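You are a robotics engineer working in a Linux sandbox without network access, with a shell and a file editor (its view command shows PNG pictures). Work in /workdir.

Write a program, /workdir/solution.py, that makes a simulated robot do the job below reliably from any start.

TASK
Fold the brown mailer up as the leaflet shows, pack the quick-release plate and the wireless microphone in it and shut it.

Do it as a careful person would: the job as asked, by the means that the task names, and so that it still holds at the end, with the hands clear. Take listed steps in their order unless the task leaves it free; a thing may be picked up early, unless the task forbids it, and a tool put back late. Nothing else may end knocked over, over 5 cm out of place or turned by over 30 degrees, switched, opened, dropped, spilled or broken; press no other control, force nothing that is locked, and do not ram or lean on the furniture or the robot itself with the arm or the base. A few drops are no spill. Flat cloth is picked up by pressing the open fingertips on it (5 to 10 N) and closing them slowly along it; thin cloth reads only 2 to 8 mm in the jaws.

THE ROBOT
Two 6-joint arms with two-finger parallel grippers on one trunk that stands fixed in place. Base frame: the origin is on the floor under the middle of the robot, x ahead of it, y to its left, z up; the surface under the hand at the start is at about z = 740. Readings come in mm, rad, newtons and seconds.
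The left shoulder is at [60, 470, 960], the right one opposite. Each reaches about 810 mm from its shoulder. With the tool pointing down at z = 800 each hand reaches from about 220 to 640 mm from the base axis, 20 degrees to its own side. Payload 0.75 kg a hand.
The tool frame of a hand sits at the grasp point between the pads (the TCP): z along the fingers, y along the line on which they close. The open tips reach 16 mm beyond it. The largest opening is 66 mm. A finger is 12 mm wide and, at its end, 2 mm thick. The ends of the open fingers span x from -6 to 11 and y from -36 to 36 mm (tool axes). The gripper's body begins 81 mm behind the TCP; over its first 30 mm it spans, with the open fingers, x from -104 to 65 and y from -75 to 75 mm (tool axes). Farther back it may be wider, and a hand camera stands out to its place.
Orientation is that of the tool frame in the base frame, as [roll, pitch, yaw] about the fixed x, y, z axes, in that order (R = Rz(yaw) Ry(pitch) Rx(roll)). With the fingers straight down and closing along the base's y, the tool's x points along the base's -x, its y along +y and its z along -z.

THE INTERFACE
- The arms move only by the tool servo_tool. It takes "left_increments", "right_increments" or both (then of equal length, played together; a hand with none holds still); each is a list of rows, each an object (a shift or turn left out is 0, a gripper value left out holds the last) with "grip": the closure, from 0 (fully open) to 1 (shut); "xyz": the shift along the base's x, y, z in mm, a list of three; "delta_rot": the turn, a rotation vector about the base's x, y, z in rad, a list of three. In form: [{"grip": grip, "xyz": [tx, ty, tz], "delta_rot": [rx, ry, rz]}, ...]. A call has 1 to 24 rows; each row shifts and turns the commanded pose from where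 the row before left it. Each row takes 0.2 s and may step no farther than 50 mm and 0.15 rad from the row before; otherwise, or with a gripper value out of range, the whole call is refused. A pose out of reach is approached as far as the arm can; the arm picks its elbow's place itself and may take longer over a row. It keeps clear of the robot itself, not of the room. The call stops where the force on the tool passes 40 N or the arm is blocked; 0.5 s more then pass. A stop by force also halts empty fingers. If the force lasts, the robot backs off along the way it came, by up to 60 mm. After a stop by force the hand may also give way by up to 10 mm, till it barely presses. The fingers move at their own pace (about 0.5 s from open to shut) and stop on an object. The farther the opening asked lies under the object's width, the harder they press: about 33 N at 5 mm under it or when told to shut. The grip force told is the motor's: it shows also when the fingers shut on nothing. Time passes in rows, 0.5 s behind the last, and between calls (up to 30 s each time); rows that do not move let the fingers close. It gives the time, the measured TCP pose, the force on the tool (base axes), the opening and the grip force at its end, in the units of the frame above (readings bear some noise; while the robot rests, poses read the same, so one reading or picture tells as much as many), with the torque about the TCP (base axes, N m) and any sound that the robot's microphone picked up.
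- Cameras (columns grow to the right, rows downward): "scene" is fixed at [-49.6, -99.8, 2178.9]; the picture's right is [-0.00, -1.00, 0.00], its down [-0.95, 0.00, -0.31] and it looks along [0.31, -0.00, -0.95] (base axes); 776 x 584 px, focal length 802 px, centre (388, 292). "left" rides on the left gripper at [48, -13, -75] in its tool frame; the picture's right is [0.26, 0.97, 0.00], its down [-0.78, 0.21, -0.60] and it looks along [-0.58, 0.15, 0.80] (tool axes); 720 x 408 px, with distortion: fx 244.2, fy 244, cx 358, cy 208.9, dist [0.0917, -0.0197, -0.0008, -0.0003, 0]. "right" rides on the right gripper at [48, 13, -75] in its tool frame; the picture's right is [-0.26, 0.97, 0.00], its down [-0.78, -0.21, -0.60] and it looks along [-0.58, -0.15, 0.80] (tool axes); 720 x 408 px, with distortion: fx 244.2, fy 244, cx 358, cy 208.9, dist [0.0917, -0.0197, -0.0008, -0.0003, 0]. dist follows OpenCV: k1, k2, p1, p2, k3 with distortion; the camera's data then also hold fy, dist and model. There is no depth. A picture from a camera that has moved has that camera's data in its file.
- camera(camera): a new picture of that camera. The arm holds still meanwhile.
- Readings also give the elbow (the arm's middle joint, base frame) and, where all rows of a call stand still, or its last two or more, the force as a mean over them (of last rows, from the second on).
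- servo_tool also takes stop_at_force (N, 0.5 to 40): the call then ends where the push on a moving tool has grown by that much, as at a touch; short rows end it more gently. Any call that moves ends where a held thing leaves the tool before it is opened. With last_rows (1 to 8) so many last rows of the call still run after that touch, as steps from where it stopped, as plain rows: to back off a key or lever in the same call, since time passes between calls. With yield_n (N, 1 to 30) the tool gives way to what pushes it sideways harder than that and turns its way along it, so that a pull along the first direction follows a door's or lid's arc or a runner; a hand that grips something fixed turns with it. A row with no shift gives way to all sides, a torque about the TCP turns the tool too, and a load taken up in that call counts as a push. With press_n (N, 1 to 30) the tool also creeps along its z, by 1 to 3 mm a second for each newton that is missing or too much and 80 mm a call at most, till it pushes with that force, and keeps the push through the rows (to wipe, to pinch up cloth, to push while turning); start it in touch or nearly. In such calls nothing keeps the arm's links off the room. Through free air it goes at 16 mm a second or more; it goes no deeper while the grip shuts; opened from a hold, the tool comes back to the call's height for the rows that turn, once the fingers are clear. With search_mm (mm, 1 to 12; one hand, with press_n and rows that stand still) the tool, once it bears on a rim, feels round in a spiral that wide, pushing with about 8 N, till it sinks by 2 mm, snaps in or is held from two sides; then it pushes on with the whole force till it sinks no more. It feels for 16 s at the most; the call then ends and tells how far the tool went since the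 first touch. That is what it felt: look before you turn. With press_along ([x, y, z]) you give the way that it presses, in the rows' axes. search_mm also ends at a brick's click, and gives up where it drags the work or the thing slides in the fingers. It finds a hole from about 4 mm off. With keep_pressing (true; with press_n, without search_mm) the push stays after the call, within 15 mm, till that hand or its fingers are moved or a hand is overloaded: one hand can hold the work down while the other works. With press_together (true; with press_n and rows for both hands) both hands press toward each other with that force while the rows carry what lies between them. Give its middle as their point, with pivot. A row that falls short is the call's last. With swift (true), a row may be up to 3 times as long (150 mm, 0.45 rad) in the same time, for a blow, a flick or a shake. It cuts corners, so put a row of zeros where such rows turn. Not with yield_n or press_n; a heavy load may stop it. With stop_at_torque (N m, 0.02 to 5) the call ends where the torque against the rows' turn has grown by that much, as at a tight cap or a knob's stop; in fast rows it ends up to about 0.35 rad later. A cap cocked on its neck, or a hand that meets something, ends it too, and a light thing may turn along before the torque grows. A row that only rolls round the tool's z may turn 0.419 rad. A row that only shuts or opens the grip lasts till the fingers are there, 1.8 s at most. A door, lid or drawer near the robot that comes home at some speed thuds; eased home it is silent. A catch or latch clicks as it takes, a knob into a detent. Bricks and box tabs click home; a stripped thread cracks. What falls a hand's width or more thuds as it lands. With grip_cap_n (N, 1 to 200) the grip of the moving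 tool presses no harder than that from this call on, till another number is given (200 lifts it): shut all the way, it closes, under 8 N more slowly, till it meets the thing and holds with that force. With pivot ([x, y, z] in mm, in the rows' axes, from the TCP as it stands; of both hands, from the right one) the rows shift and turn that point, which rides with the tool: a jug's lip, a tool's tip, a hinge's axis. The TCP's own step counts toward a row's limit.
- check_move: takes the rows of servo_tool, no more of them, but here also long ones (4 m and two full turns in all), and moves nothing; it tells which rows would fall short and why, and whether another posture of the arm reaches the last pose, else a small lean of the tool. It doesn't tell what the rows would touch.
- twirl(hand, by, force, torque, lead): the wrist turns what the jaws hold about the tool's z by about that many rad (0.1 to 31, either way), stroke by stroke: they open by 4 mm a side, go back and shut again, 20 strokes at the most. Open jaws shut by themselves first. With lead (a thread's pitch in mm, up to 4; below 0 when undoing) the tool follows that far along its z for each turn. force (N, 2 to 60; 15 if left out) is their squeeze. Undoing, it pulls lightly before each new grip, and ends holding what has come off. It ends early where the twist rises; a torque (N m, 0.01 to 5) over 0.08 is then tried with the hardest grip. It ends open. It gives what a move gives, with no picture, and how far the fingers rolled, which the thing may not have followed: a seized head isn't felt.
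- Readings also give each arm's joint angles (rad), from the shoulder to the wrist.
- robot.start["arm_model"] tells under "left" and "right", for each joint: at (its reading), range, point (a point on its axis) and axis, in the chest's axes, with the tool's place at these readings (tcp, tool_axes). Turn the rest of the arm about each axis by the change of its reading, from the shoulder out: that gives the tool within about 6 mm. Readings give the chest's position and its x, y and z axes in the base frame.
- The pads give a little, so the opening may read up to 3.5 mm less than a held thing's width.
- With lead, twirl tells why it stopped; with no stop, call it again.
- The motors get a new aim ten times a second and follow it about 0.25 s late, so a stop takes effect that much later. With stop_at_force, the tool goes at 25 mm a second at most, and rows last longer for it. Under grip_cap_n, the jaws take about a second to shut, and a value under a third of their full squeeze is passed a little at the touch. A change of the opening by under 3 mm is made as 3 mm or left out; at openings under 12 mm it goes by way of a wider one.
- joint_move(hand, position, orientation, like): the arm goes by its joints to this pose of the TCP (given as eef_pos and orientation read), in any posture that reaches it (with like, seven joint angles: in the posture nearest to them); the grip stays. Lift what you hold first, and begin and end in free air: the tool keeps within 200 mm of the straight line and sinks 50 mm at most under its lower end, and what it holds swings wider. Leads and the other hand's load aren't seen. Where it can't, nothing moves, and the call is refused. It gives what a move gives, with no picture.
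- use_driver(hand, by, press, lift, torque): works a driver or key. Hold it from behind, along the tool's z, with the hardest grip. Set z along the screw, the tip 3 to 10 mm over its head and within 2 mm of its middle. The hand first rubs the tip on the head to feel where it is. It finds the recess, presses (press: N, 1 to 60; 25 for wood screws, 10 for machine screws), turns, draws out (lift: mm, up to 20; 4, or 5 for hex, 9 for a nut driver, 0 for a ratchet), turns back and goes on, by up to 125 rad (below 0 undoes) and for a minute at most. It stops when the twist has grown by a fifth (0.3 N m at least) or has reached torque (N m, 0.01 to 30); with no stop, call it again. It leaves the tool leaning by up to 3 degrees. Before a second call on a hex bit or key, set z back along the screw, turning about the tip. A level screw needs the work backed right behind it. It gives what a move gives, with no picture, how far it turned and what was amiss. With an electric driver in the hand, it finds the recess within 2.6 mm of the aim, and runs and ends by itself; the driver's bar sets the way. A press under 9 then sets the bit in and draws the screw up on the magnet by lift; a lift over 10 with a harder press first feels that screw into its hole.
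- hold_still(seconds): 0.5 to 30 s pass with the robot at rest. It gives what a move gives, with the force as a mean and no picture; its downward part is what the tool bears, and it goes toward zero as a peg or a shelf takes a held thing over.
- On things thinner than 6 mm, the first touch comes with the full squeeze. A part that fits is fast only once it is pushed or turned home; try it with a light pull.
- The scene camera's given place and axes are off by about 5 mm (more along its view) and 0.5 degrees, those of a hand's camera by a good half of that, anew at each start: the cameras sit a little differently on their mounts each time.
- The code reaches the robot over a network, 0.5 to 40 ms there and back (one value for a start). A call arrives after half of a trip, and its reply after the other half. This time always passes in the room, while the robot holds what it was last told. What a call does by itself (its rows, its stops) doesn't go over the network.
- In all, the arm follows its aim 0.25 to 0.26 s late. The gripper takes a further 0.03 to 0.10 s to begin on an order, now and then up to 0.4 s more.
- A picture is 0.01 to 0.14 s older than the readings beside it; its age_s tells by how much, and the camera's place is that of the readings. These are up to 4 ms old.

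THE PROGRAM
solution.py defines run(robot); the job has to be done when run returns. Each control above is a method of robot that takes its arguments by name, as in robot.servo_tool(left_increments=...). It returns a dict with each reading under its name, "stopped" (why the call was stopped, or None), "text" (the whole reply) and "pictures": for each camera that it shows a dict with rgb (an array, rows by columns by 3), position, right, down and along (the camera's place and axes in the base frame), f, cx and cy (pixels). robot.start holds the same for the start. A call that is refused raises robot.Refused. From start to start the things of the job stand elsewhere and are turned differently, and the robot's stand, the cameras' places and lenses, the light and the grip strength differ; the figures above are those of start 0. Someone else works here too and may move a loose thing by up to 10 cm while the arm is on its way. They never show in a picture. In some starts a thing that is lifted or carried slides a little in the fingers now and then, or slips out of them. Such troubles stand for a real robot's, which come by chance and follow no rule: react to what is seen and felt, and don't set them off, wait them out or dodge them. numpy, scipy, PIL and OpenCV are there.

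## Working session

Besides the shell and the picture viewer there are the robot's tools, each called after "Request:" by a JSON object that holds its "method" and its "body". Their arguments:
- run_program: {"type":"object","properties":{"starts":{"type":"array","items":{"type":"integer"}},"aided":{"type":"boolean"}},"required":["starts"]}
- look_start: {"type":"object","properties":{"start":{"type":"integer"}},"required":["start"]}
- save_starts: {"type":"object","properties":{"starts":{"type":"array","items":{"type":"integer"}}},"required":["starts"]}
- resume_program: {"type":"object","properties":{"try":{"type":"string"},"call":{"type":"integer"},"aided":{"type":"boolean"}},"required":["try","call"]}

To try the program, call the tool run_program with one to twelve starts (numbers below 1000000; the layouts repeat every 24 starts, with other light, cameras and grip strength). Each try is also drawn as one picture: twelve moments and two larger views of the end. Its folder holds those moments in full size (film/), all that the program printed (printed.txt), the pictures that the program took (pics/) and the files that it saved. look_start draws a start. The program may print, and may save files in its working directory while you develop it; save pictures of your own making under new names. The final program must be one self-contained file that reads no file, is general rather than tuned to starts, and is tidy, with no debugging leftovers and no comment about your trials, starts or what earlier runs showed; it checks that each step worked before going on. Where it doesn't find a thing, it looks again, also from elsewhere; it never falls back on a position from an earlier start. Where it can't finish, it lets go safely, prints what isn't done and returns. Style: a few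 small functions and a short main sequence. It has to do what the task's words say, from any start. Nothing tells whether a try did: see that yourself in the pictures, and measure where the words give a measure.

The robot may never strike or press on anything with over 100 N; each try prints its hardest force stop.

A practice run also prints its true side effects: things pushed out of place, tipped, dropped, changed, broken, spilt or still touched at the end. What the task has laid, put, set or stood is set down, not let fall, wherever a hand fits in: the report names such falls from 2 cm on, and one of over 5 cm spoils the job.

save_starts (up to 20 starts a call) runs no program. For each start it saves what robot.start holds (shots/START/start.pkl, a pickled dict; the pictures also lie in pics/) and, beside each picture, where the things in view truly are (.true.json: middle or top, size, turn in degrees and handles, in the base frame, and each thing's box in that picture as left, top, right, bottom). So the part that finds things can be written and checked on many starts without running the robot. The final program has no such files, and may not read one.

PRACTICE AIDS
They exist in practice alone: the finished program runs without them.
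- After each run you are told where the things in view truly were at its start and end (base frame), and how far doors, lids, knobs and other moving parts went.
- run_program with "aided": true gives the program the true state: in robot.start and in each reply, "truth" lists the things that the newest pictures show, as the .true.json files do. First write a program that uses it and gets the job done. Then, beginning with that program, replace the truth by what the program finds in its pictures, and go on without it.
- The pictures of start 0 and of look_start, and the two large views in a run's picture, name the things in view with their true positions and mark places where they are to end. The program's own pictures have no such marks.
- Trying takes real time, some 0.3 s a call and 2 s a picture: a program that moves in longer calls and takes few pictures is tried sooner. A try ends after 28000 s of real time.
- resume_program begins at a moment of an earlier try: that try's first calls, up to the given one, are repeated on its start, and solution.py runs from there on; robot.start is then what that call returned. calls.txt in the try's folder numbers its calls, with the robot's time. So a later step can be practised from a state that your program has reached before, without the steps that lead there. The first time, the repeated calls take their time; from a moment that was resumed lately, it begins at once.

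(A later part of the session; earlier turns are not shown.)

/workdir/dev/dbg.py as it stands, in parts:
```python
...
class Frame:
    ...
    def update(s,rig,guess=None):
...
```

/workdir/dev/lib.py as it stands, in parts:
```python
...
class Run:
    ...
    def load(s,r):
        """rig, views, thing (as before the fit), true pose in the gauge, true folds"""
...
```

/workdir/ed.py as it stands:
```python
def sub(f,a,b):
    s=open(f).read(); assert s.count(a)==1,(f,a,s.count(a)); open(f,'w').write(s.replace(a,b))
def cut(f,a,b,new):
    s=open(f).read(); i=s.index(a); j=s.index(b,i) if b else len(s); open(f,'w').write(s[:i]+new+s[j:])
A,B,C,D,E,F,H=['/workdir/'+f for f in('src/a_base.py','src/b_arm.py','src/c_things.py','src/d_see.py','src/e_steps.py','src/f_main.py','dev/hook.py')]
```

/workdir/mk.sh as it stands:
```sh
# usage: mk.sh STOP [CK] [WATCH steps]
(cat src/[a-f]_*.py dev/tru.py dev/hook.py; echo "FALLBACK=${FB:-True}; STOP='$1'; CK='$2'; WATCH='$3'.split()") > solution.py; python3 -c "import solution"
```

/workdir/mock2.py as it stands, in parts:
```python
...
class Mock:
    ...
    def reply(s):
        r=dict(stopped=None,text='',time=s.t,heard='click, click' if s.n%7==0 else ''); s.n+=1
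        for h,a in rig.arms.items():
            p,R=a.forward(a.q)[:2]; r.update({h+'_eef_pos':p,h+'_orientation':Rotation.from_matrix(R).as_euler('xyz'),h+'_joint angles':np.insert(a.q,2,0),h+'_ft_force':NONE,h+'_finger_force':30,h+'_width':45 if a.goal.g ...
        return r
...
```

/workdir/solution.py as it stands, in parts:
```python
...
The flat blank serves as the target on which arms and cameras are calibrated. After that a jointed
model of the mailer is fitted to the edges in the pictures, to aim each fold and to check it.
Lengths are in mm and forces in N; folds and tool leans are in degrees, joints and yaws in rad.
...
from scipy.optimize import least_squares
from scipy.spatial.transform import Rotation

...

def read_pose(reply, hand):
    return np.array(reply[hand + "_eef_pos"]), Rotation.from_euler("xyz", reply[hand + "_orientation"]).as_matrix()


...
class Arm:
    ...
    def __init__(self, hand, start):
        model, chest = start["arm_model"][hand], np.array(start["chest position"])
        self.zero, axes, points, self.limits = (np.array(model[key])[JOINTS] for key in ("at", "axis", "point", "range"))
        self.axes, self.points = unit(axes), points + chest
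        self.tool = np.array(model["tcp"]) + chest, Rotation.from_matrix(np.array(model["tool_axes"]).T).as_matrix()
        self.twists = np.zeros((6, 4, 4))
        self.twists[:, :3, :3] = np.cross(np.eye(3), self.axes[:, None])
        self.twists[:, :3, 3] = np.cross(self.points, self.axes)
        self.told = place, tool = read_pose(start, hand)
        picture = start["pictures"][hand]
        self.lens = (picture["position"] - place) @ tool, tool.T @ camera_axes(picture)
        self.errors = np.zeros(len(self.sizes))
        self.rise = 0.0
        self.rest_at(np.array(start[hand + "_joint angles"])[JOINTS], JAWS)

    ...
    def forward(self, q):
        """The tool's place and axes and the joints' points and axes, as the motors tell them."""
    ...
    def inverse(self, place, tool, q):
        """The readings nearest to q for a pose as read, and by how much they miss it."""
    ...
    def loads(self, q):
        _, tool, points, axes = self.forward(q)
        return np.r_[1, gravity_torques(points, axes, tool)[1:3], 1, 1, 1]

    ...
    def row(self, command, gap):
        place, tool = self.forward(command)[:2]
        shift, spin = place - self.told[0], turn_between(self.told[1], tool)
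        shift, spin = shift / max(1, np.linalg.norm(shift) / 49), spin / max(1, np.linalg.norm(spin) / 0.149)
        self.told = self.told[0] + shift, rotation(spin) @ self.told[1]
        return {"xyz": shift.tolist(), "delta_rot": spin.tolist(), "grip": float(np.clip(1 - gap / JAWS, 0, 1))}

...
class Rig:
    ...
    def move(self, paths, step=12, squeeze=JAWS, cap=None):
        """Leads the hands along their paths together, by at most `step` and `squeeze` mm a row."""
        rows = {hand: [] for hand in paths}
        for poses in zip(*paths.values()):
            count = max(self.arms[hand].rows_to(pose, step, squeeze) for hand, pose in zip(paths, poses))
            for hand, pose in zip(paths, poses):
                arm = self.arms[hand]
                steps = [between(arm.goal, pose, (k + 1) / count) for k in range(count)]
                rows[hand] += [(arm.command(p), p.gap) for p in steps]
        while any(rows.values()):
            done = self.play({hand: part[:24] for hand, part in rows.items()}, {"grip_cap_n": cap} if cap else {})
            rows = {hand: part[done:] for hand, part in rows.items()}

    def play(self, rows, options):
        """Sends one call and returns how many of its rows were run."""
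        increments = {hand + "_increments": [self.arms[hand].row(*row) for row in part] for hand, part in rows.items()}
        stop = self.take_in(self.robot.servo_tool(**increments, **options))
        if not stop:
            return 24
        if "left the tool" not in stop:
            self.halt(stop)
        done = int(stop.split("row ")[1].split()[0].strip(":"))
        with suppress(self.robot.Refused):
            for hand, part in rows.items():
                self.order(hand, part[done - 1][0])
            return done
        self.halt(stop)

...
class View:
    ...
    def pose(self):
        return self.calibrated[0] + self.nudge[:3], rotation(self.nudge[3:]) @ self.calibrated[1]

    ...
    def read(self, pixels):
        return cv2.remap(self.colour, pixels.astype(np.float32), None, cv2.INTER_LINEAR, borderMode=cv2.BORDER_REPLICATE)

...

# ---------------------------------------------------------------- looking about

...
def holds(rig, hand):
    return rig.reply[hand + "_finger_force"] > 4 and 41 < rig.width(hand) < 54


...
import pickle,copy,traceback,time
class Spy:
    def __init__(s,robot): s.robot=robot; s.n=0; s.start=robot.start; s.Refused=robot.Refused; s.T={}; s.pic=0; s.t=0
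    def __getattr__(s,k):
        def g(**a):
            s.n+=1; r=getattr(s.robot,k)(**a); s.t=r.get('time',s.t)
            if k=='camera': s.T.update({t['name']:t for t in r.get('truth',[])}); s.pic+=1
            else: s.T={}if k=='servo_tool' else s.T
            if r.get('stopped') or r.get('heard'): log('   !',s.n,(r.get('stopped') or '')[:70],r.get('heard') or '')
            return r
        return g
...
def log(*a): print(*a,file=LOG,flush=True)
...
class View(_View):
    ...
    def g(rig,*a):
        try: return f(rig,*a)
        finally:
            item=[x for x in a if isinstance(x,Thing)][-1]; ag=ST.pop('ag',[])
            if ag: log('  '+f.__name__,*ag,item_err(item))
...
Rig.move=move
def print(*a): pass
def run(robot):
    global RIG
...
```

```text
                 ~~~~~^^^^^^^^^^^^^^^^^^^^^^^^
TypeError: print() got an unexpected keyword argument 'file'

start 58: the program crashed; ended at 0 s after 0 calls; force stops 0; side effects: none; picture: runs/070_start58/film.png
truly, at the start (base frame, mm): brown mailer middle [388.0, 63.0, 741.0], turned 155.0 degrees; quick-release plate middle [549.0, 282.0, 748.0], turned -150.0 degrees; brown mailer inside top [386.0, 59.0, 743.0], turned 155.0 degrees; wireless microphone middle [430.0, -253.0, 749.0], turned -131.0 degrees; brown mailer lid middle [310.0, -104.0, 741.0], turned to -0.0 degrees (shut 90.0, open 0.0); brown mailer tuck flap middle [272.0, -183.0, 741.0], turned to -0.0 degrees (shut 90.0, open 0.0); brown mailer left lid wing middle [409.0, -152.0, 741.0], turned to 0.0 degrees (shut 90.0, open 0.0); brown mailer right front ear middle [316.0, 198.0, 741.0], turned to -0.0 degrees (shut 90.0, open 0.0); brown mailer right outer wall middle [270.0, 118.0, 741.0], turned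 to 0.0 degrees (shut 90.0, open 0.0); brown mailer back wall middle [348.0, -21.0, 741.0], turned to -0.0 degrees (shut 90.0, open 0.0); brown mailer right wall top middle [239.0, 133.0, 741.0], turned to 0.0 degrees (shut 90.0, open 0.0); brown mailer front wall middle [427.0, 147.0, 741.0], turned to 0.0 degrees (shut 90.0, open 0.0); brown mailer right lid wing middle [209.0, -58.0, 741.0], turned to 0.0 degrees (shut 90.0, open 0.0); brown mailer right inner wall middle [208.0, 148.0, 741.0], turned to 0.0 degrees (shut 90.0, open 0.0); brown mailer left back ear middle [460.0, -72.0, 741.0], turned to 0.0 degrees (shut 90.0, open 0.0); brown mailer left outer wall middle [506.0, 8.0, 741.0], turned to 0.0 degrees (shut 90.0, open 0.0)
truly, at the end (base frame, mm): brown mailer middle [388.0, 63.0, 741.0], turned 155.0 degrees; quick-release plate middle [549.0, 282.0, 748.0], turned -150.0 degrees; brown mailer inside top [386.0, 59.0, 743.0], turned 155.0 degrees; wireless microphone middle [430.0, -253.0, 749.0], turned -131.0 degrees; brown mailer lid middle [310.0, -104.0, 741.0], turned to -0.0 degrees (shut 90.0, open 0.0); brown mailer tuck flap middle [272.0, -183.0, 741.0], turned to -0.0 degrees (shut 90.0, open 0.0); brown mailer left lid wing middle [409.0, -152.0, 741.0], turned to 0.0 degrees (shut 90.0, open 0.0); brown mailer right front ear middle [316.0, 198.0, 741.0], turned to -0.0 degrees (shut 90.0, open 0.0); brown mailer right outer wall middle [270.0, 118.0, 741.0], turned to 0.0 degrees (shut 90.0, open 0.0); brown mailer back wall middle [348.0, -21.0, 741.0], turned to -0.0 degrees (shut 90.0, open 0.0); brown mailer right wall top middle [239.0, 133.0, 741.0], turned to 0.0 degrees (shut 90.0, open 0.0); brown mailer front wall middle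 [427.0, 147.0, 741.0], turned to 0.0 degrees (shut 90.0, open 0.0); brown mailer right lid wing middle [209.0, -58.0, 741.0], turned to 0.0 degrees (shut 90.0, open 0.0); brown mailer right inner wall middle [208.0, 148.0, 741.0], turned to 0.0 degrees (shut 90.0, open 0.0); brown mailer left back ear middle [460.0, -72.0, 741.0], turned to 0.0 degrees (shut 90.0, open 0.0); brown mailer left outer wall middle [506.0, 8.0, 741.0], turned to 0.0 degrees (shut 90.0, open 0.0)
truly, parts that move: brown mailer lid turns from 90 (shut) to 0 (open) degrees: -0 at the start, -0 to -0 on the way, -0 at the end; brown mailer tuck flap turns from 90 (shut) to 0 (open) degrees: -0 at the start, -0 to -0 on the way, -0 at the end; brown mailer left lid wing turns from 90 (shut) to 0 (open) degrees: 0 at the start, 0 to 0 on the way, 0 at the end; brown mailer right front ear turns from 90 (shut) to 0 (open) degrees: -0 at the start, -0 to -0 on the way, -0 at the end; brown mailer right outer wall turns from 90 (shut) to 0 (open) degrees: 0 at the start, 0 to 0 on the way, 0 at the end; brown mailer back wall turns from 90 (shut) to 0 (open) degrees: -0 at the start, -0 to -0 on the way, -0 at the end; brown mailer right wall top turns from 90 (shut) to 0 (open) degrees: 0 at the start, 0 to 0 on the way, 0 at the end; brown mailer front wall turns from 90 (shut) to 0 (open) degrees: 0 at the start, 0 to 0 on the way, 0 at the end
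Traceback (most recent call last):
  File "solution.py", line 1493, in run
    ST['step']=name; log('#',name,'call',spy.n,'t',spy.t)
                     ~~~^^^^^^^^^^^^^^^^^^^^^^^^^^^^^^^^^
  File "solution.py", line 1401, in log
    def log(*a): print(*a,file=LOG,flush=True)
                 ~~~~~^^^^^^^^^^^^^^^^^^^^^^^^
TypeError: print() got an unexpected keyword argument 'file'

start 59: the program crashed; ended at 0 s after 0 calls; force stops 0; side effects: none; picture: runs/070_start59/film.png
truly, at the start (base frame, mm): brown mailer middle [341.0, -64.0, 741.0], turned -73.0 degrees; quick-release plate middle [533.0, 253.0, 748.0], turned -167.0 degrees; brown mailer inside top [345.0, -63.0, 743.0], turned -73.0 degrees; wireless microphone middle [552.0, -287.0, 749.0], turned -95.0 degrees; brown mailer left wall top middle [291.0, 93.0, 741.0], turned to 0.0 degrees (shut 90.0, open 0.0); brown mailer right outer wall middle [380.0, -189.0, 741.0], turned to 0.0 degrees (shut 90.0, open 0.0); brown mailer right wall top middle [390.0, -222.0, 741.0], turned to 0.0 degrees (shut 90.0, open 0.0); brown mailer left inner wall middle [281.0, 126.0, 741.0], turned to 0.0 degrees (shut 90.0, open 0.0); brown mailer left outer wall middle [302.0, 60.0, 741.0], turned to 0.0 degrees (shut 90.0, open 0.0); brown mailer left back ear middle [392.0, 80.0, 741.0], turned to 0.0 degrees (shut 90.0, open 0.0); brown mailer right inner wall middle [400.0, -255.0, 741.0], turned to 0.0 degrees (shut 90.0, open 0.0); brown mailer right front ear middle [290.0, -209.0, 741.0], turned to -0.0 degrees (shut 90.0, open 0.0); brown mailer right back ear middle [465.0, -154.0, 741.0], turned to 0.0 degrees (shut 90.0, open 0.0); brown mailer left front ear middle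 [217.0, 25.0, 741.0], turned to -0.0 degrees (shut 90.0, open 0.0); brown mailer left lid wing middle [485.0, 96.0, 741.0], turned to 0.0 degrees (shut 90.0, open 0.0); brown mailer front wall middle [252.0, -92.0, 741.0], turned to 0.0 degrees (shut 90.0, open 0.0)
truly, at the end (base frame, mm): brown mailer middle [341.0, -64.0, 741.0], turned -73.0 degrees; quick-release plate middle [533.0, 253.0, 748.0], turned -167.0 degrees; brown mailer inside top [345.0, -63.0, 743.0], turned -73.0 degrees; wireless microphone middle [552.0, -287.0, 749.0], turned -95.0 degrees; brown mailer left wall top middle [291.0, 93.0, 741.0], turned to 0.0 degrees (shut 90.0, open 0.0); brown mailer right outer wall middle [380.0, -189.0, 741.0], turned to 0.0 degrees (shut 90.0, open 0.0); brown mailer right wall top middle [390.0, -222.0, 741.0], turned to 0.0 degrees (shut 90.0, open 0.0); brown mailer left inner wall middle [281.0, 126.0, 741.0], turned to 0.0 degrees (shut 90.0, open 0.0); brown mailer left outer wall middle [302.0, 60.0, 741.0], turned to 0.0 degrees (shut 90.0, open 0.0); brown mailer left back ear middle [392.0, 80.0, 741.0], turned to 0.0 degrees (shut 90.0, open 0.0); brown mailer right inner wall middle [400.0, -255.0, 741.0], turned to 0.0 degrees (shut 90.0, open 0.0); brown mailer right front ear middle [290.0, -209.0, 741.0], turned to -0.0 degrees (shut 90.0, open 0.0); brown mailer right back ear middle [465.0, -154.0, 741.0], turned to 0.0 degrees (shut 90.0, open 0.0); brown mailer left front ear middle [217.0, 25.0, 741.0], turned to -0.0 degrees (shut 90.0, open 0.0); brown mailer left lid wing middle [485.0, 96.0, 741.0], turned to 0.0 degrees (shut 90.0, open 0.0); brown mailer front wall middle [252.0, -92.0, 741.0], turned to 0.0 degrees (shut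 90.0, open 0.0)
truly, parts that move: brown mailer left wall top turns from 90 (shut) to 0 (open) degrees: 0 at the start, 0 to 0 on the way, 0 at the end; brown mailer right outer wall turns from 90 (shut) to 0 (open) degrees: 0 at the start, 0 to 0 on the way, 0 at the end; brown mailer right wall top turns from 90 (shut) to 0 (open) degrees: 0 at the start, 0 to 0 on the way, 0 at the end; brown mailer left inner wall turns from 90 (shut) to 0 (open) degrees: 0 at the start, 0 to 0 on the way, 0 at the end; brown mailer left outer wall turns from 90 (shut) to 0 (open) degrees: 0 at the start, 0 to 0 on the way, 0 at the end; brown mailer left back ear turns from 90 (shut) to 0 (open) degrees: 0 at the start, 0 to 0 on the way, 0 at the end; brown mailer right inner wall turns from 90 (shut) to 0 (open) degrees: 0 at the start, 0 to 0 on the way, 0 at the end; brown mailer right front ear turns from 90 (shut) to 0 (open) degrees: -0 at the start, -0 to -0 on the way, -0 at the end
Traceback (most recent call last):
  File "solution.py", line 1493, in run
    ST['step']=name; log('#',name,'call',spy.n,'t',spy.t)
                     ~~~^^^^^^^^^^^^^^^^^^^^^^^^^^^^^^^^^
  File "solution.py", line 1401, in log
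    def log(*a): print(*a,file=LOG,flush=True)
                 ~~~~~^^^^^^^^^^^^^^^^^^^^^^^^
TypeError: print() got an unexpected keyword argument 'file'
```

```bash
cd /workdir
python3 - <<'X'
from ed import *
sub(H,"def print(*a): pass\n","")
X
cat > smoke.py <<'E'
"""Runs solution.py as built on a fake robot that follows commands; vision is stubbed below the hook's wrappers. argv: snag rate"""
import pickle,sys,os,json,numpy as np
src=open('/workdir/solution.py').read(); os.makedirs('/tmp/smoke',exist_ok=True); start=pickle.load(open('/workdir/shots/13/start.pkl','rb')); os.chdir('/tmp/smoke')
RATE=float(sys.argv[1]) if len(sys.argv)>1 else 0; rnd=np.random.default_rng(int(sys.argv[2]) if len(sys.argv)>2 else 0)
stub='''
def places(views,t,*a): return [np.array([300.,-20,-1.3])]
def sightings(views,blank,doubt): return [(v,*v.pose(),np.eye(6)) for v in views]
def locate(v,t,avoid): list(avoid); t.pose[:]=(480,300*(1 if 'plate' in t.name else -1),.4); return 1
def search(v,t,k,*a): return np.zeros(len(k))
def refine(v,t,k,*a): return np.ones(100),0
def scan(*a): pass
_ag=agreement
def agreement(v,t): _ag(v,t); return 1
'''
k=src.index('# ---------------------------------------------------------------- looking about'); G={}; exec(src[:k]+stub+src[k:],G); R=G['Rotation']
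class Robot:
    class Refused(Exception): pass
    def __init__(s):
        s.start=start; s.t=0; s.n=0; s.arms={h:G['Arm'](h,start) for h in G['HANDS']}; s.P={h:list(G['read_pose'](start,h)) for h in s.arms}; s.g=dict.fromkeys(s.arms,66.)
    def reply(s,stop=None):
        s.n+=1; s.t+=1; r=dict(stopped=stop,text='',time=s.t,heard='click, click' if s.n%7==0 else None)
        for h,a in s.arms.items():
            a.q=a.inverse(*s.P[h],a.q)[0]; p,M=a.forward(a.q+G['SAG']*a.loads(a.q))[:2]
            r.update({h+'_eef_pos':p.tolist(),h+'_orientation':R.from_matrix(M).as_euler('xyz').tolist(),h+'_joint angles':np.insert(a.q,2,0).tolist(),h+'_finger_force':30,h+'_width':45 if abs(s.g[h]-33)<.1 else max(s.g[h],8)})
        return r
    def joint_move(s,**k):
        json.dumps(k); h=k['hand']; s.P[h]=[np.array(k['position']),R.from_euler('xyz',k['orientation']).as_matrix()]; s.arms[h].q=np.delete(k['like'],2); return s.reply()
    def servo_tool(s,**k):
        json.dumps(k); L={len(v) for m,v in k.items() if 'incr' in m}; assert len(L)==1 and 0<min(L)<25,L; assert set(k)<={'left_increments','right_increments','grip_cap_n'}
        for h in s.arms:
            for row in k.get(h+'_increments',[]):
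                assert np.linalg.norm(row['xyz'])<=50 and np.linalg.norm(row['delta_rot'])<=.15
                s.P[h]=[s.P[h][0]+row['xyz'],R.from_rotvec(row['delta_rot']).as_matrix()@s.P[h][1]]; s.g[h]=66*(1-row['grip']); s.arms[h].q=s.arms[h].inverse(*s.P[h],s.arms[h].q)[0]
        return s.reply(rnd.choice(['force','stopped in row 1 (right hand): the held thing left the tool']) if rnd.random()<RATE else None)
    def camera(s,camera):
        p=dict(start['pictures'][camera])
        if camera in s.arms: a=s.arms[camera]; x,M=s.P[camera]; C=M@a.lens[1]; p.update(position=x+M@a.lens[0],right=C[:,0],down=C[:,1],along=C[:,2])
        return dict(pictures={camera:p},truth=[])
if os.path.exists('log.txt') and 'class Spy' not in src: os.remove('log.txt')
r=Robot(); G['run'](r); print('calls',r.n); os.system("grep -v '^    \\.' log.txt 2>/dev/null | grep -v 'look\\|touch\\|^#' | cut -c1-150 | tail -12")
E
FB=False sh mk.sh ""; (python3 smoke.py > /tmp/s0.txt 2>&1 &  python3 smoke.py 0.03 1 > /tmp/s1.txt 2>&1; wait); tail -8 /tmp/s0.txt; tail -22 /tmp/s1.txt | cut -c1-120
```

```text
   ! 482  click, click
END call 493 t 370
k r[2,6,17] 
  pack 1.00 
   ! 586  click, click
   ! 594  click, click
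   ! 605  click, click
calls 370
   ! 586  click, click
   ! 594  click, click
   ! 605  click, click
   ! 613  click, click
   ! 624  click, click
   ! 626 force 
  SNAG lower_lid force
   ! 631  click, click
   ! 643  click, click
   ! 650  click, click
   ! 659  click, click
END call 664 t 478
Backing off: force
Backing off: force
Backing off: force
Backing off: force
Backing off: force
calls 478
```

```bash
cd /workdir && ls && wc -l src/*.py solution.py
```

```text
L.pkl
S.pkl
crop.py
design.py
design2.py
design3.py
dev
ed.py
geo.py
log.txt
maps.py
mk.sh
mkpar.py
mock.py
mock2.py
mock3.py
pics
pt.py
runs
shots
smoke.py
solution.py
src
start0
t1.py
t10.py
t11.py
t12.py
t13.py
t14.py
t15.py
t16.py
t17.py
t18.py
t19.py
t2.py
t3.py
t4.py
t5.py
t6.py
t7.py
t8.py
t9.py
tr.py
v
    66 src/a_base.py
   273 src/b_arm.py
   132 src/c_things.py
   287 src/d_see.py
   571 src/e_steps.py
    38 src/f_main.py
    16 src/x_survey.py
  1498 solution.py
  2881 total
```

```bash
cd /workdir && cat src/a_*.py src/b_*.py
```

```text
"""Folds a one-piece card mailer, packs a quick-release plate and a microphone in it and shuts it.

The flat blank serves as the target on which arms and cameras are calibrated. After that a jointed
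model of the mailer is fitted to the edges in the pictures, to aim each fold and to check it.
Lengths are in mm and forces in N; folds and tool leans are in degrees, joints and yaws in rad.
"""
from collections import namedtuple
from contextlib import suppress
from functools import partial
from itertools import accumulate, product

import cv2
import numpy as np
from scipy.linalg import block_diag
from scipy.ndimage import gaussian_filter1d
from scipy.optimize import least_squares
from scipy.spatial.transform import Rotation

HANDS = ("left", "right")
SIDE = {"left": 1, "right": -1}
TABLE = 740.0
JAWS = 66.0
X, Y, Z = np.eye(3)
NONE = np.zeros(3)


class Snag(Exception):
    """Something did not go as it should."""


def unit(v):
    return np.asarray(v, float) / np.linalg.norm(v, axis=-1, keepdims=True)


def cos(degrees):
    return np.cos(np.radians(degrees))


def sin(degrees):
    return np.sin(np.radians(degrees))


def blend(a, b, t):
    return a + (b - a) * t


def wrap(angle, period=2 * np.pi):
    return (angle + period / 2) % period - period / 2


def rotation(vector):
    return cv2.Rodrigues(np.asarray(vector, float))[0]


def turn(axis, degrees):
    return rotation(axis * np.radians(degrees))


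def turn_between(a, b):
    return Rotation.from_matrix(b @ a.T).as_rotvec()


def tool_axes(pointing, closing):
    z = unit(pointing)
    y = unit(closing - z * (closing @ z))
    return np.c_[np.cross(y, z), y, z]


# ---------------------------------------------------------------- arms

Pose = namedtuple("Pose", "place axes gap push", defaults=(JAWS, NONE))

JOINTS = [0, 1, 3, 4, 5, 6]
WRIST = 200.0
COMPLIANCE = np.array([7, 2.8, 3.3, 10, 11, 10]) * 1e-6
SAG = np.array([0, 2.8, 1.4, 0, 0, 0]) * 1e-3
FRICTION = np.array([3.7, 2.6, 3.2, 3.5, 5, 3.5]) * 1e-3
MASSES = np.array([0, 0.8, 0.35, 0.4, 0.1, 0.85])
ZEROS, FLEX, SHIFT, LEAN, LENS_SHIFT, LENS_TURN = (slice(*s) for s in ((0, 6), (6, 10), (10, 13), (13, 15), (15, 18), (18, 21)))


def read_pose(reply, hand):
    return np.array(reply[hand + "_eef_pos"]), Rotation.from_euler("xyz", reply[hand + "_orientation"]).as_matrix()


def camera_axes(picture):
    return np.c_[picture["right"], picture["down"], picture["along"]]


def between(a, b, t):
    axes = rotation(t * turn_between(a.axes, b.axes)) @ a.axes
    return Pose(blend(a.place, b.place, t), axes, blend(a.gap, b.gap, t), blend(a.push, b.push, t))


def gravity_torques(points, axes, tool):
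    centres = np.r_[(points[:5] + points[1:]) / 2, [points[4] + tool @ [-15, 0, 110]]]
    moments = np.cumsum((MASSES[:, None] * centres)[::-1], axis=0)[::-1]
    levers = moments - np.cumsum(MASSES[::-1])[::-1, None] * points
    return 9.81e-3 * (axes[:, 1] * levers[:, 0] - axes[:, 0] * levers[:, 1])


class Arm:
    """One arm: its kinematics as read, its calibrated errors and what it was last told."""

    sizes = np.repeat([0.04, 0.004, 0.015, 6, 0.01, 3, 0.005], [6, 2, 2, 3, 2, 3, 3])

    def __init__(self, hand, start):
        model, chest = start["arm_model"][hand], np.array(start["chest position"])
        self.zero, axes, points, self.limits = (np.array(model[key])[JOINTS] for key in ("at", "axis", "point", "range"))
        self.axes, self.points = unit(axes), points + chest
        self.tool = np.array(model["tcp"]) + chest, Rotation.from_matrix(np.array(model["tool_axes"]).T).as_matrix()
        self.twists = np.zeros((6, 4, 4))
        self.twists[:, :3, :3] = np.cross(np.eye(3), self.axes[:, None])
        self.twists[:, :3, 3] = np.cross(self.points, self.axes)
        self.told = place, tool = read_pose(start, hand)
        picture = start["pictures"][hand]
        self.lens = (picture["position"] - place) @ tool, tool.T @ camera_axes(picture)
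        self.errors = np.zeros(len(self.sizes))
        self.rise = 0.0
        self.rest_at(np.array(start[hand + "_joint angles"])[JOINTS], JAWS)

    def rest_at(self, q, gap, way=0):
        self.q = self.bent = q
        self.way = np.zeros(6) + way
        self.goal = Pose(*self.tool_pose(q), gap)

    def forward(self, q):
        """The tool's place and axes and the joints' points and axes, as the motors tell them."""
        a = (q - self.zero)[:, None, None]
        steps = np.eye(4) + np.sin(a) * self.twists + (1 - np.cos(a)) * (self.twists @ self.twists)
        links = np.array(list(accumulate(steps, np.matmul)))
        turns, shifts = links[:, :3, :3], links[:, :3, 3]
        points = np.einsum("nij,nj->ni", turns, self.points) + shifts
        return turns[5] @ self.tool[0] + shifts[5], turns[5] @ self.tool[1], points, np.einsum("nij,nj->ni", turns, self.axes)

    def inverse(self, place, tool, q):
        """The readings nearest to q for a pose as read, and by how much they miss it."""
        for _ in range(60):
            p, r, points, axes = self.forward(q)
            miss = np.r_[place - p, WRIST * turn_between(r, tool)]
            if np.abs(miss).max() < 0.02:
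                break
            jacobian = np.c_[np.cross(axes, p - points), WRIST * axes]
            step = np.linalg.solve(jacobian @ jacobian.T + 25 * np.eye(6), jacobian @ miss)
            q = np.clip(q + step * min(1, 0.4 / np.abs(step).max()), *self.limits.T)
        return q, np.abs(miss).max()

    def corrected(self, q, errors):
        _, tool, points, axes = self.forward(q)
        flex = errors[FLEX] * gravity_torques(points, axes, tool)[1:5]
        place, tool, points, _ = self.forward(q + errors[ZEROS] + np.r_[0, flex, 0])
        lean = rotation(np.r_[errors[LEAN], 0])
        return lean @ (place - points[1]) + points[1] + errors[SHIFT], lean @ tool

    def tool_pose(self, q):
        place, tool = self.corrected(q, self.errors)
        return place - self.rise * Z, tool

    def camera_pose(self, q, errors):
        place, tool = self.corrected(q, errors)
        return place + tool @ (self.lens[0] + errors[LENS_SHIFT]), tool @ rotation(errors[LENS_TURN]) @ self.lens[1]

    def solve(self, pose, q):
        """The readings nearest to q at which the tool truly has this pose, and by how much they miss it."""
        for _ in range(3):
            (place, tool), (p, r, _, _) = self.tool_pose(q), self.forward(q)
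            q, miss = self.inverse(p + pose.place - place, pose.axes @ tool.T @ r, q)
        return q, miss

    def loads(self, q):
        _, tool, points, axes = self.forward(q)
        return np.r_[1, gravity_torques(points, axes, tool)[1:3], 1, 1, 1]

    def command(self, pose):
        """The joint command that reaches the pose and pushes as asked, in spite of sag and friction."""
        self.goal, self.q = pose, self.solve(pose, self.q)[0]
        place, tool, points, axes = self.forward(self.q)
        bent = self.q + COMPLIANCE * (np.cross(axes, place + 12 * tool[:, 2] - points) @ pose.push)
        self.way, self.bent = np.clip(self.way + (bent - self.bent) / 0.002, -1, 1), bent
        return bent + (self.way * FRICTION - SAG) * self.loads(self.q)

    def row(self, command, gap):
        place, tool = self.forward(command)[:2]
        shift, spin = place - self.told[0], turn_between(self.told[1], tool)
        shift, spin = shift / max(1, np.linalg.norm(shift) / 49), spin / max(1, np.linalg.norm(spin) / 0.149)
        self.told = self.told[0] + shift, rotation(spin) @ self.told[1]
        return {"xyz": shift.tolist(), "delta_rot": spin.tolist(), "grip": float(np.clip(1 - gap / JAWS, 0, 1))}

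    def rows_to(self, pose, step, squeeze):
        goal, norm = self.goal, np.linalg.norm
        return int(np.ceil(max(1, norm(pose.place - goal.place) / step, norm(turn_between(goal.axes, pose.axes)) / 0.1,
                               abs(pose.gap - goal.gap) / squeeze, norm(pose.push - goal.push) / 8)))

    def room(self, path, q):
        """How far the joints stay from their limits and from the stretched wrist along a path."""
        least = 0.5
        for (a, b), t in product(zip(path, path[1:]), (1 / 3, 2 / 3, 1)):
            q, miss = self.inverse(*between(a, b, t)[:2], q)
            least = min(least, abs(q[4]) - 0.1, (q - self.limits[:, 0]).min(), (self.limits[:, 1] - q).min())
            if miss > 1:
                return least - 1
        return least

    def posture(self, path):
        """The readings at the first pose of a path that leave most room for the rest of it."""
        seeds = (np.r_[self.q[:3], wrist] for wrist in product((-1.5, 1.5), (1, -1), (-2, 0, 2)))
        found = {tuple(q.round(1)): q for q, miss in (self.solve(path[0], seed) for seed in seeds) if miss < 1}
        if not found:
            raise Snag("a pose is out of reach")
        return max(found.values(), key=lambda q: self.room(path, q) - 0.02 * np.abs(q - self.q).sum())


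def standby(hand, pose):
    """The pose with the wrist drawn back to where the tool may swing freely."""
    return Pose(np.array([340, 340 * SIDE[hand], 1090]) + WRIST * pose.axes[:, 2], pose.axes, pose.gap)


class Rig:
    """Moves both arms. Paths are given as {hand: [Pose, ...]}."""

    def __init__(self, robot):
        self.robot, self.reply = robot, robot.start
        self.arms = {hand: Arm(hand, robot.start) for hand in HANDS}
        self.post = Post(robot.start["pictures"]["scene"])
        self.working, self.heard, self.certainty = set(), "", None

    def reading(self, hand):
        return self.arms[hand].inverse(*read_pose(self.reply, hand), np.array(self.reply[hand + "_joint angles"])[JOINTS])[0]

    def offset(self, hand):
        """How far the tool stands from where it should be."""
        arm = self.arms[hand]
        return arm.tool_pose(self.reading(hand))[0] - arm.goal.place

    def width(self, hand):
        return self.reply[hand + "_width"]

    def take_in(self, reply):
        """Keeps the readings of a move and returns why it ended early, if it did."""
        self.reply = reply
        self.heard += reply.get("heard") or ""
        return reply.get("stopped") or next((key for key in reply if "reach" in key), None)

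    def halt(self, reason):
        for hand, arm in self.arms.items():
            arm.told = read_pose(self.reply, hand)
            arm.rest_at(self.reading(hand), arm.goal.gap)
        raise Snag(reason)

    def order(self, hand, command):
        arm = self.arms[hand]
        place, tool = arm.forward(command)[:2]
        stop = self.take_in(self.robot.joint_move(hand=hand, position=place.tolist(), like=np.insert(command, 2, 0).tolist(),
                                                  orientation=Rotation.from_matrix(tool).as_euler("xyz").tolist()))
        arm.told = place, tool
        if stop:
            self.halt(stop)

    def swing(self, hand, q, halvings=2):
        """Goes by the joints, in halves if the whole way is refused."""
        arm = self.arms[hand]
        try:
            self.order(hand, q)
        except self.robot.Refused as refusal:
            if not halvings:
                raise Snag(f"the {hand} arm finds no way") from refusal
            self.swing(hand, (arm.q + q) / 2, halvings - 1)
            self.swing(hand, q, halvings - 1)
        else:
            arm.rest_at(q, arm.goal.gap, np.sign(q - arm.q))

    def move(self, paths, step=12, squeeze=JAWS, cap=None):
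        """Leads the hands along their paths together, by at most `step` and `squeeze` mm a row."""
        rows = {hand: [] for hand in paths}
        for poses in zip(*paths.values()):
            count = max(self.arms[hand].rows_to(pose, step, squeeze) for hand, pose in zip(paths, poses))
            for hand, pose in zip(paths, poses):
                arm = self.arms[hand]
                steps = [between(arm.goal, pose, (k + 1) / count) for k in range(count)]
                rows[hand] += [(arm.command(p), p.gap) for p in steps]
        while any(rows.values()):
            done = self.play({hand: part[:24] for hand, part in rows.items()}, {"grip_cap_n": cap} if cap else {})
            rows = {hand: part[done:] for hand, part in rows.items()}

    def play(self, rows, options):
        """Sends one call and returns how many of its rows were run."""
        increments = {hand + "_increments": [self.arms[hand].row(*row) for row in part] for hand, part in rows.items()}
        stop = self.take_in(self.robot.servo_tool(**increments, **options))
        if not stop:
            return 24
        if "left the tool" not in stop:
            self.halt(stop)
        done = int(stop.split("row ")[1].split()[0].strip(":"))
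        with suppress(self.robot.Refused):
            for hand, part in rows.items():
                self.order(hand, part[done - 1][0])
            return done
        self.halt(stop)

    def enter(self, paths):
        """Brings hands from standby to the first poses of their paths."""
        for hand, path in paths.items():
            self.swing(hand, self.arms[hand].posture([standby(hand, path[0])] + path))
        self.working.update(paths)
        self.move({hand: path[:1] for hand, path in paths.items()}, step=40)

    def rest(self, hands=HANDS):
        ends = {hand: standby(hand, self.arms[hand].goal) for hand in HANDS if hand in hands}
        self.move({hand: [end, end._replace(gap=JAWS)] for hand, end in ends.items()}, step=40)
        self.working -= set(ends)

    def withdraw(self):
        """Lets go and draws the working hands back to standby, in several goes if they are caught."""
        for _, hand in product(range(3), HANDS):
            if hand in self.working:
                place, axes = self.arms[hand].goal[:2]
                loose = Pose(place, axes, min(JAWS, self.width(hand) + 20))
                with suppress(Snag):
                    self.move({hand: [loose, loose, loose._replace(place=place - 60 * axes[:, 2] + 40 * Z)]}, step=16, cap=200)
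                    self.rest(hand)

    def pinch(self, paths):
        """Shuts the jaws at the given poses and makes sure that card is between them."""
        self.move({hand: 3 * path for hand, path in paths.items()}, squeeze=10)
        if min(map(self.width, paths)) < 0.8:
            raise Snag("the jaws have missed the card")

    def touch(self, paths):
        """Feels for what lies at the ends of the paths, and corrects the arms' heights by it."""
        self.move({hand: path[:-1] for hand, path in paths.items()})
        for _ in range(3):
            self.move({hand: [path[-1]._replace(place=path[-1].place - 3 * Z)] for hand, path in paths.items()}, step=8)
            heights = {hand: np.clip(self.offset(hand)[2] - 3, -4, 4) for hand in paths}
            for hand, height in heights.items():
                arm = self.arms[hand]
                arm.rise += height
                arm.goal = arm.goal._replace(place=arm.goal.place - height * Z)
            if min(heights.values()) > -2:
                return
```

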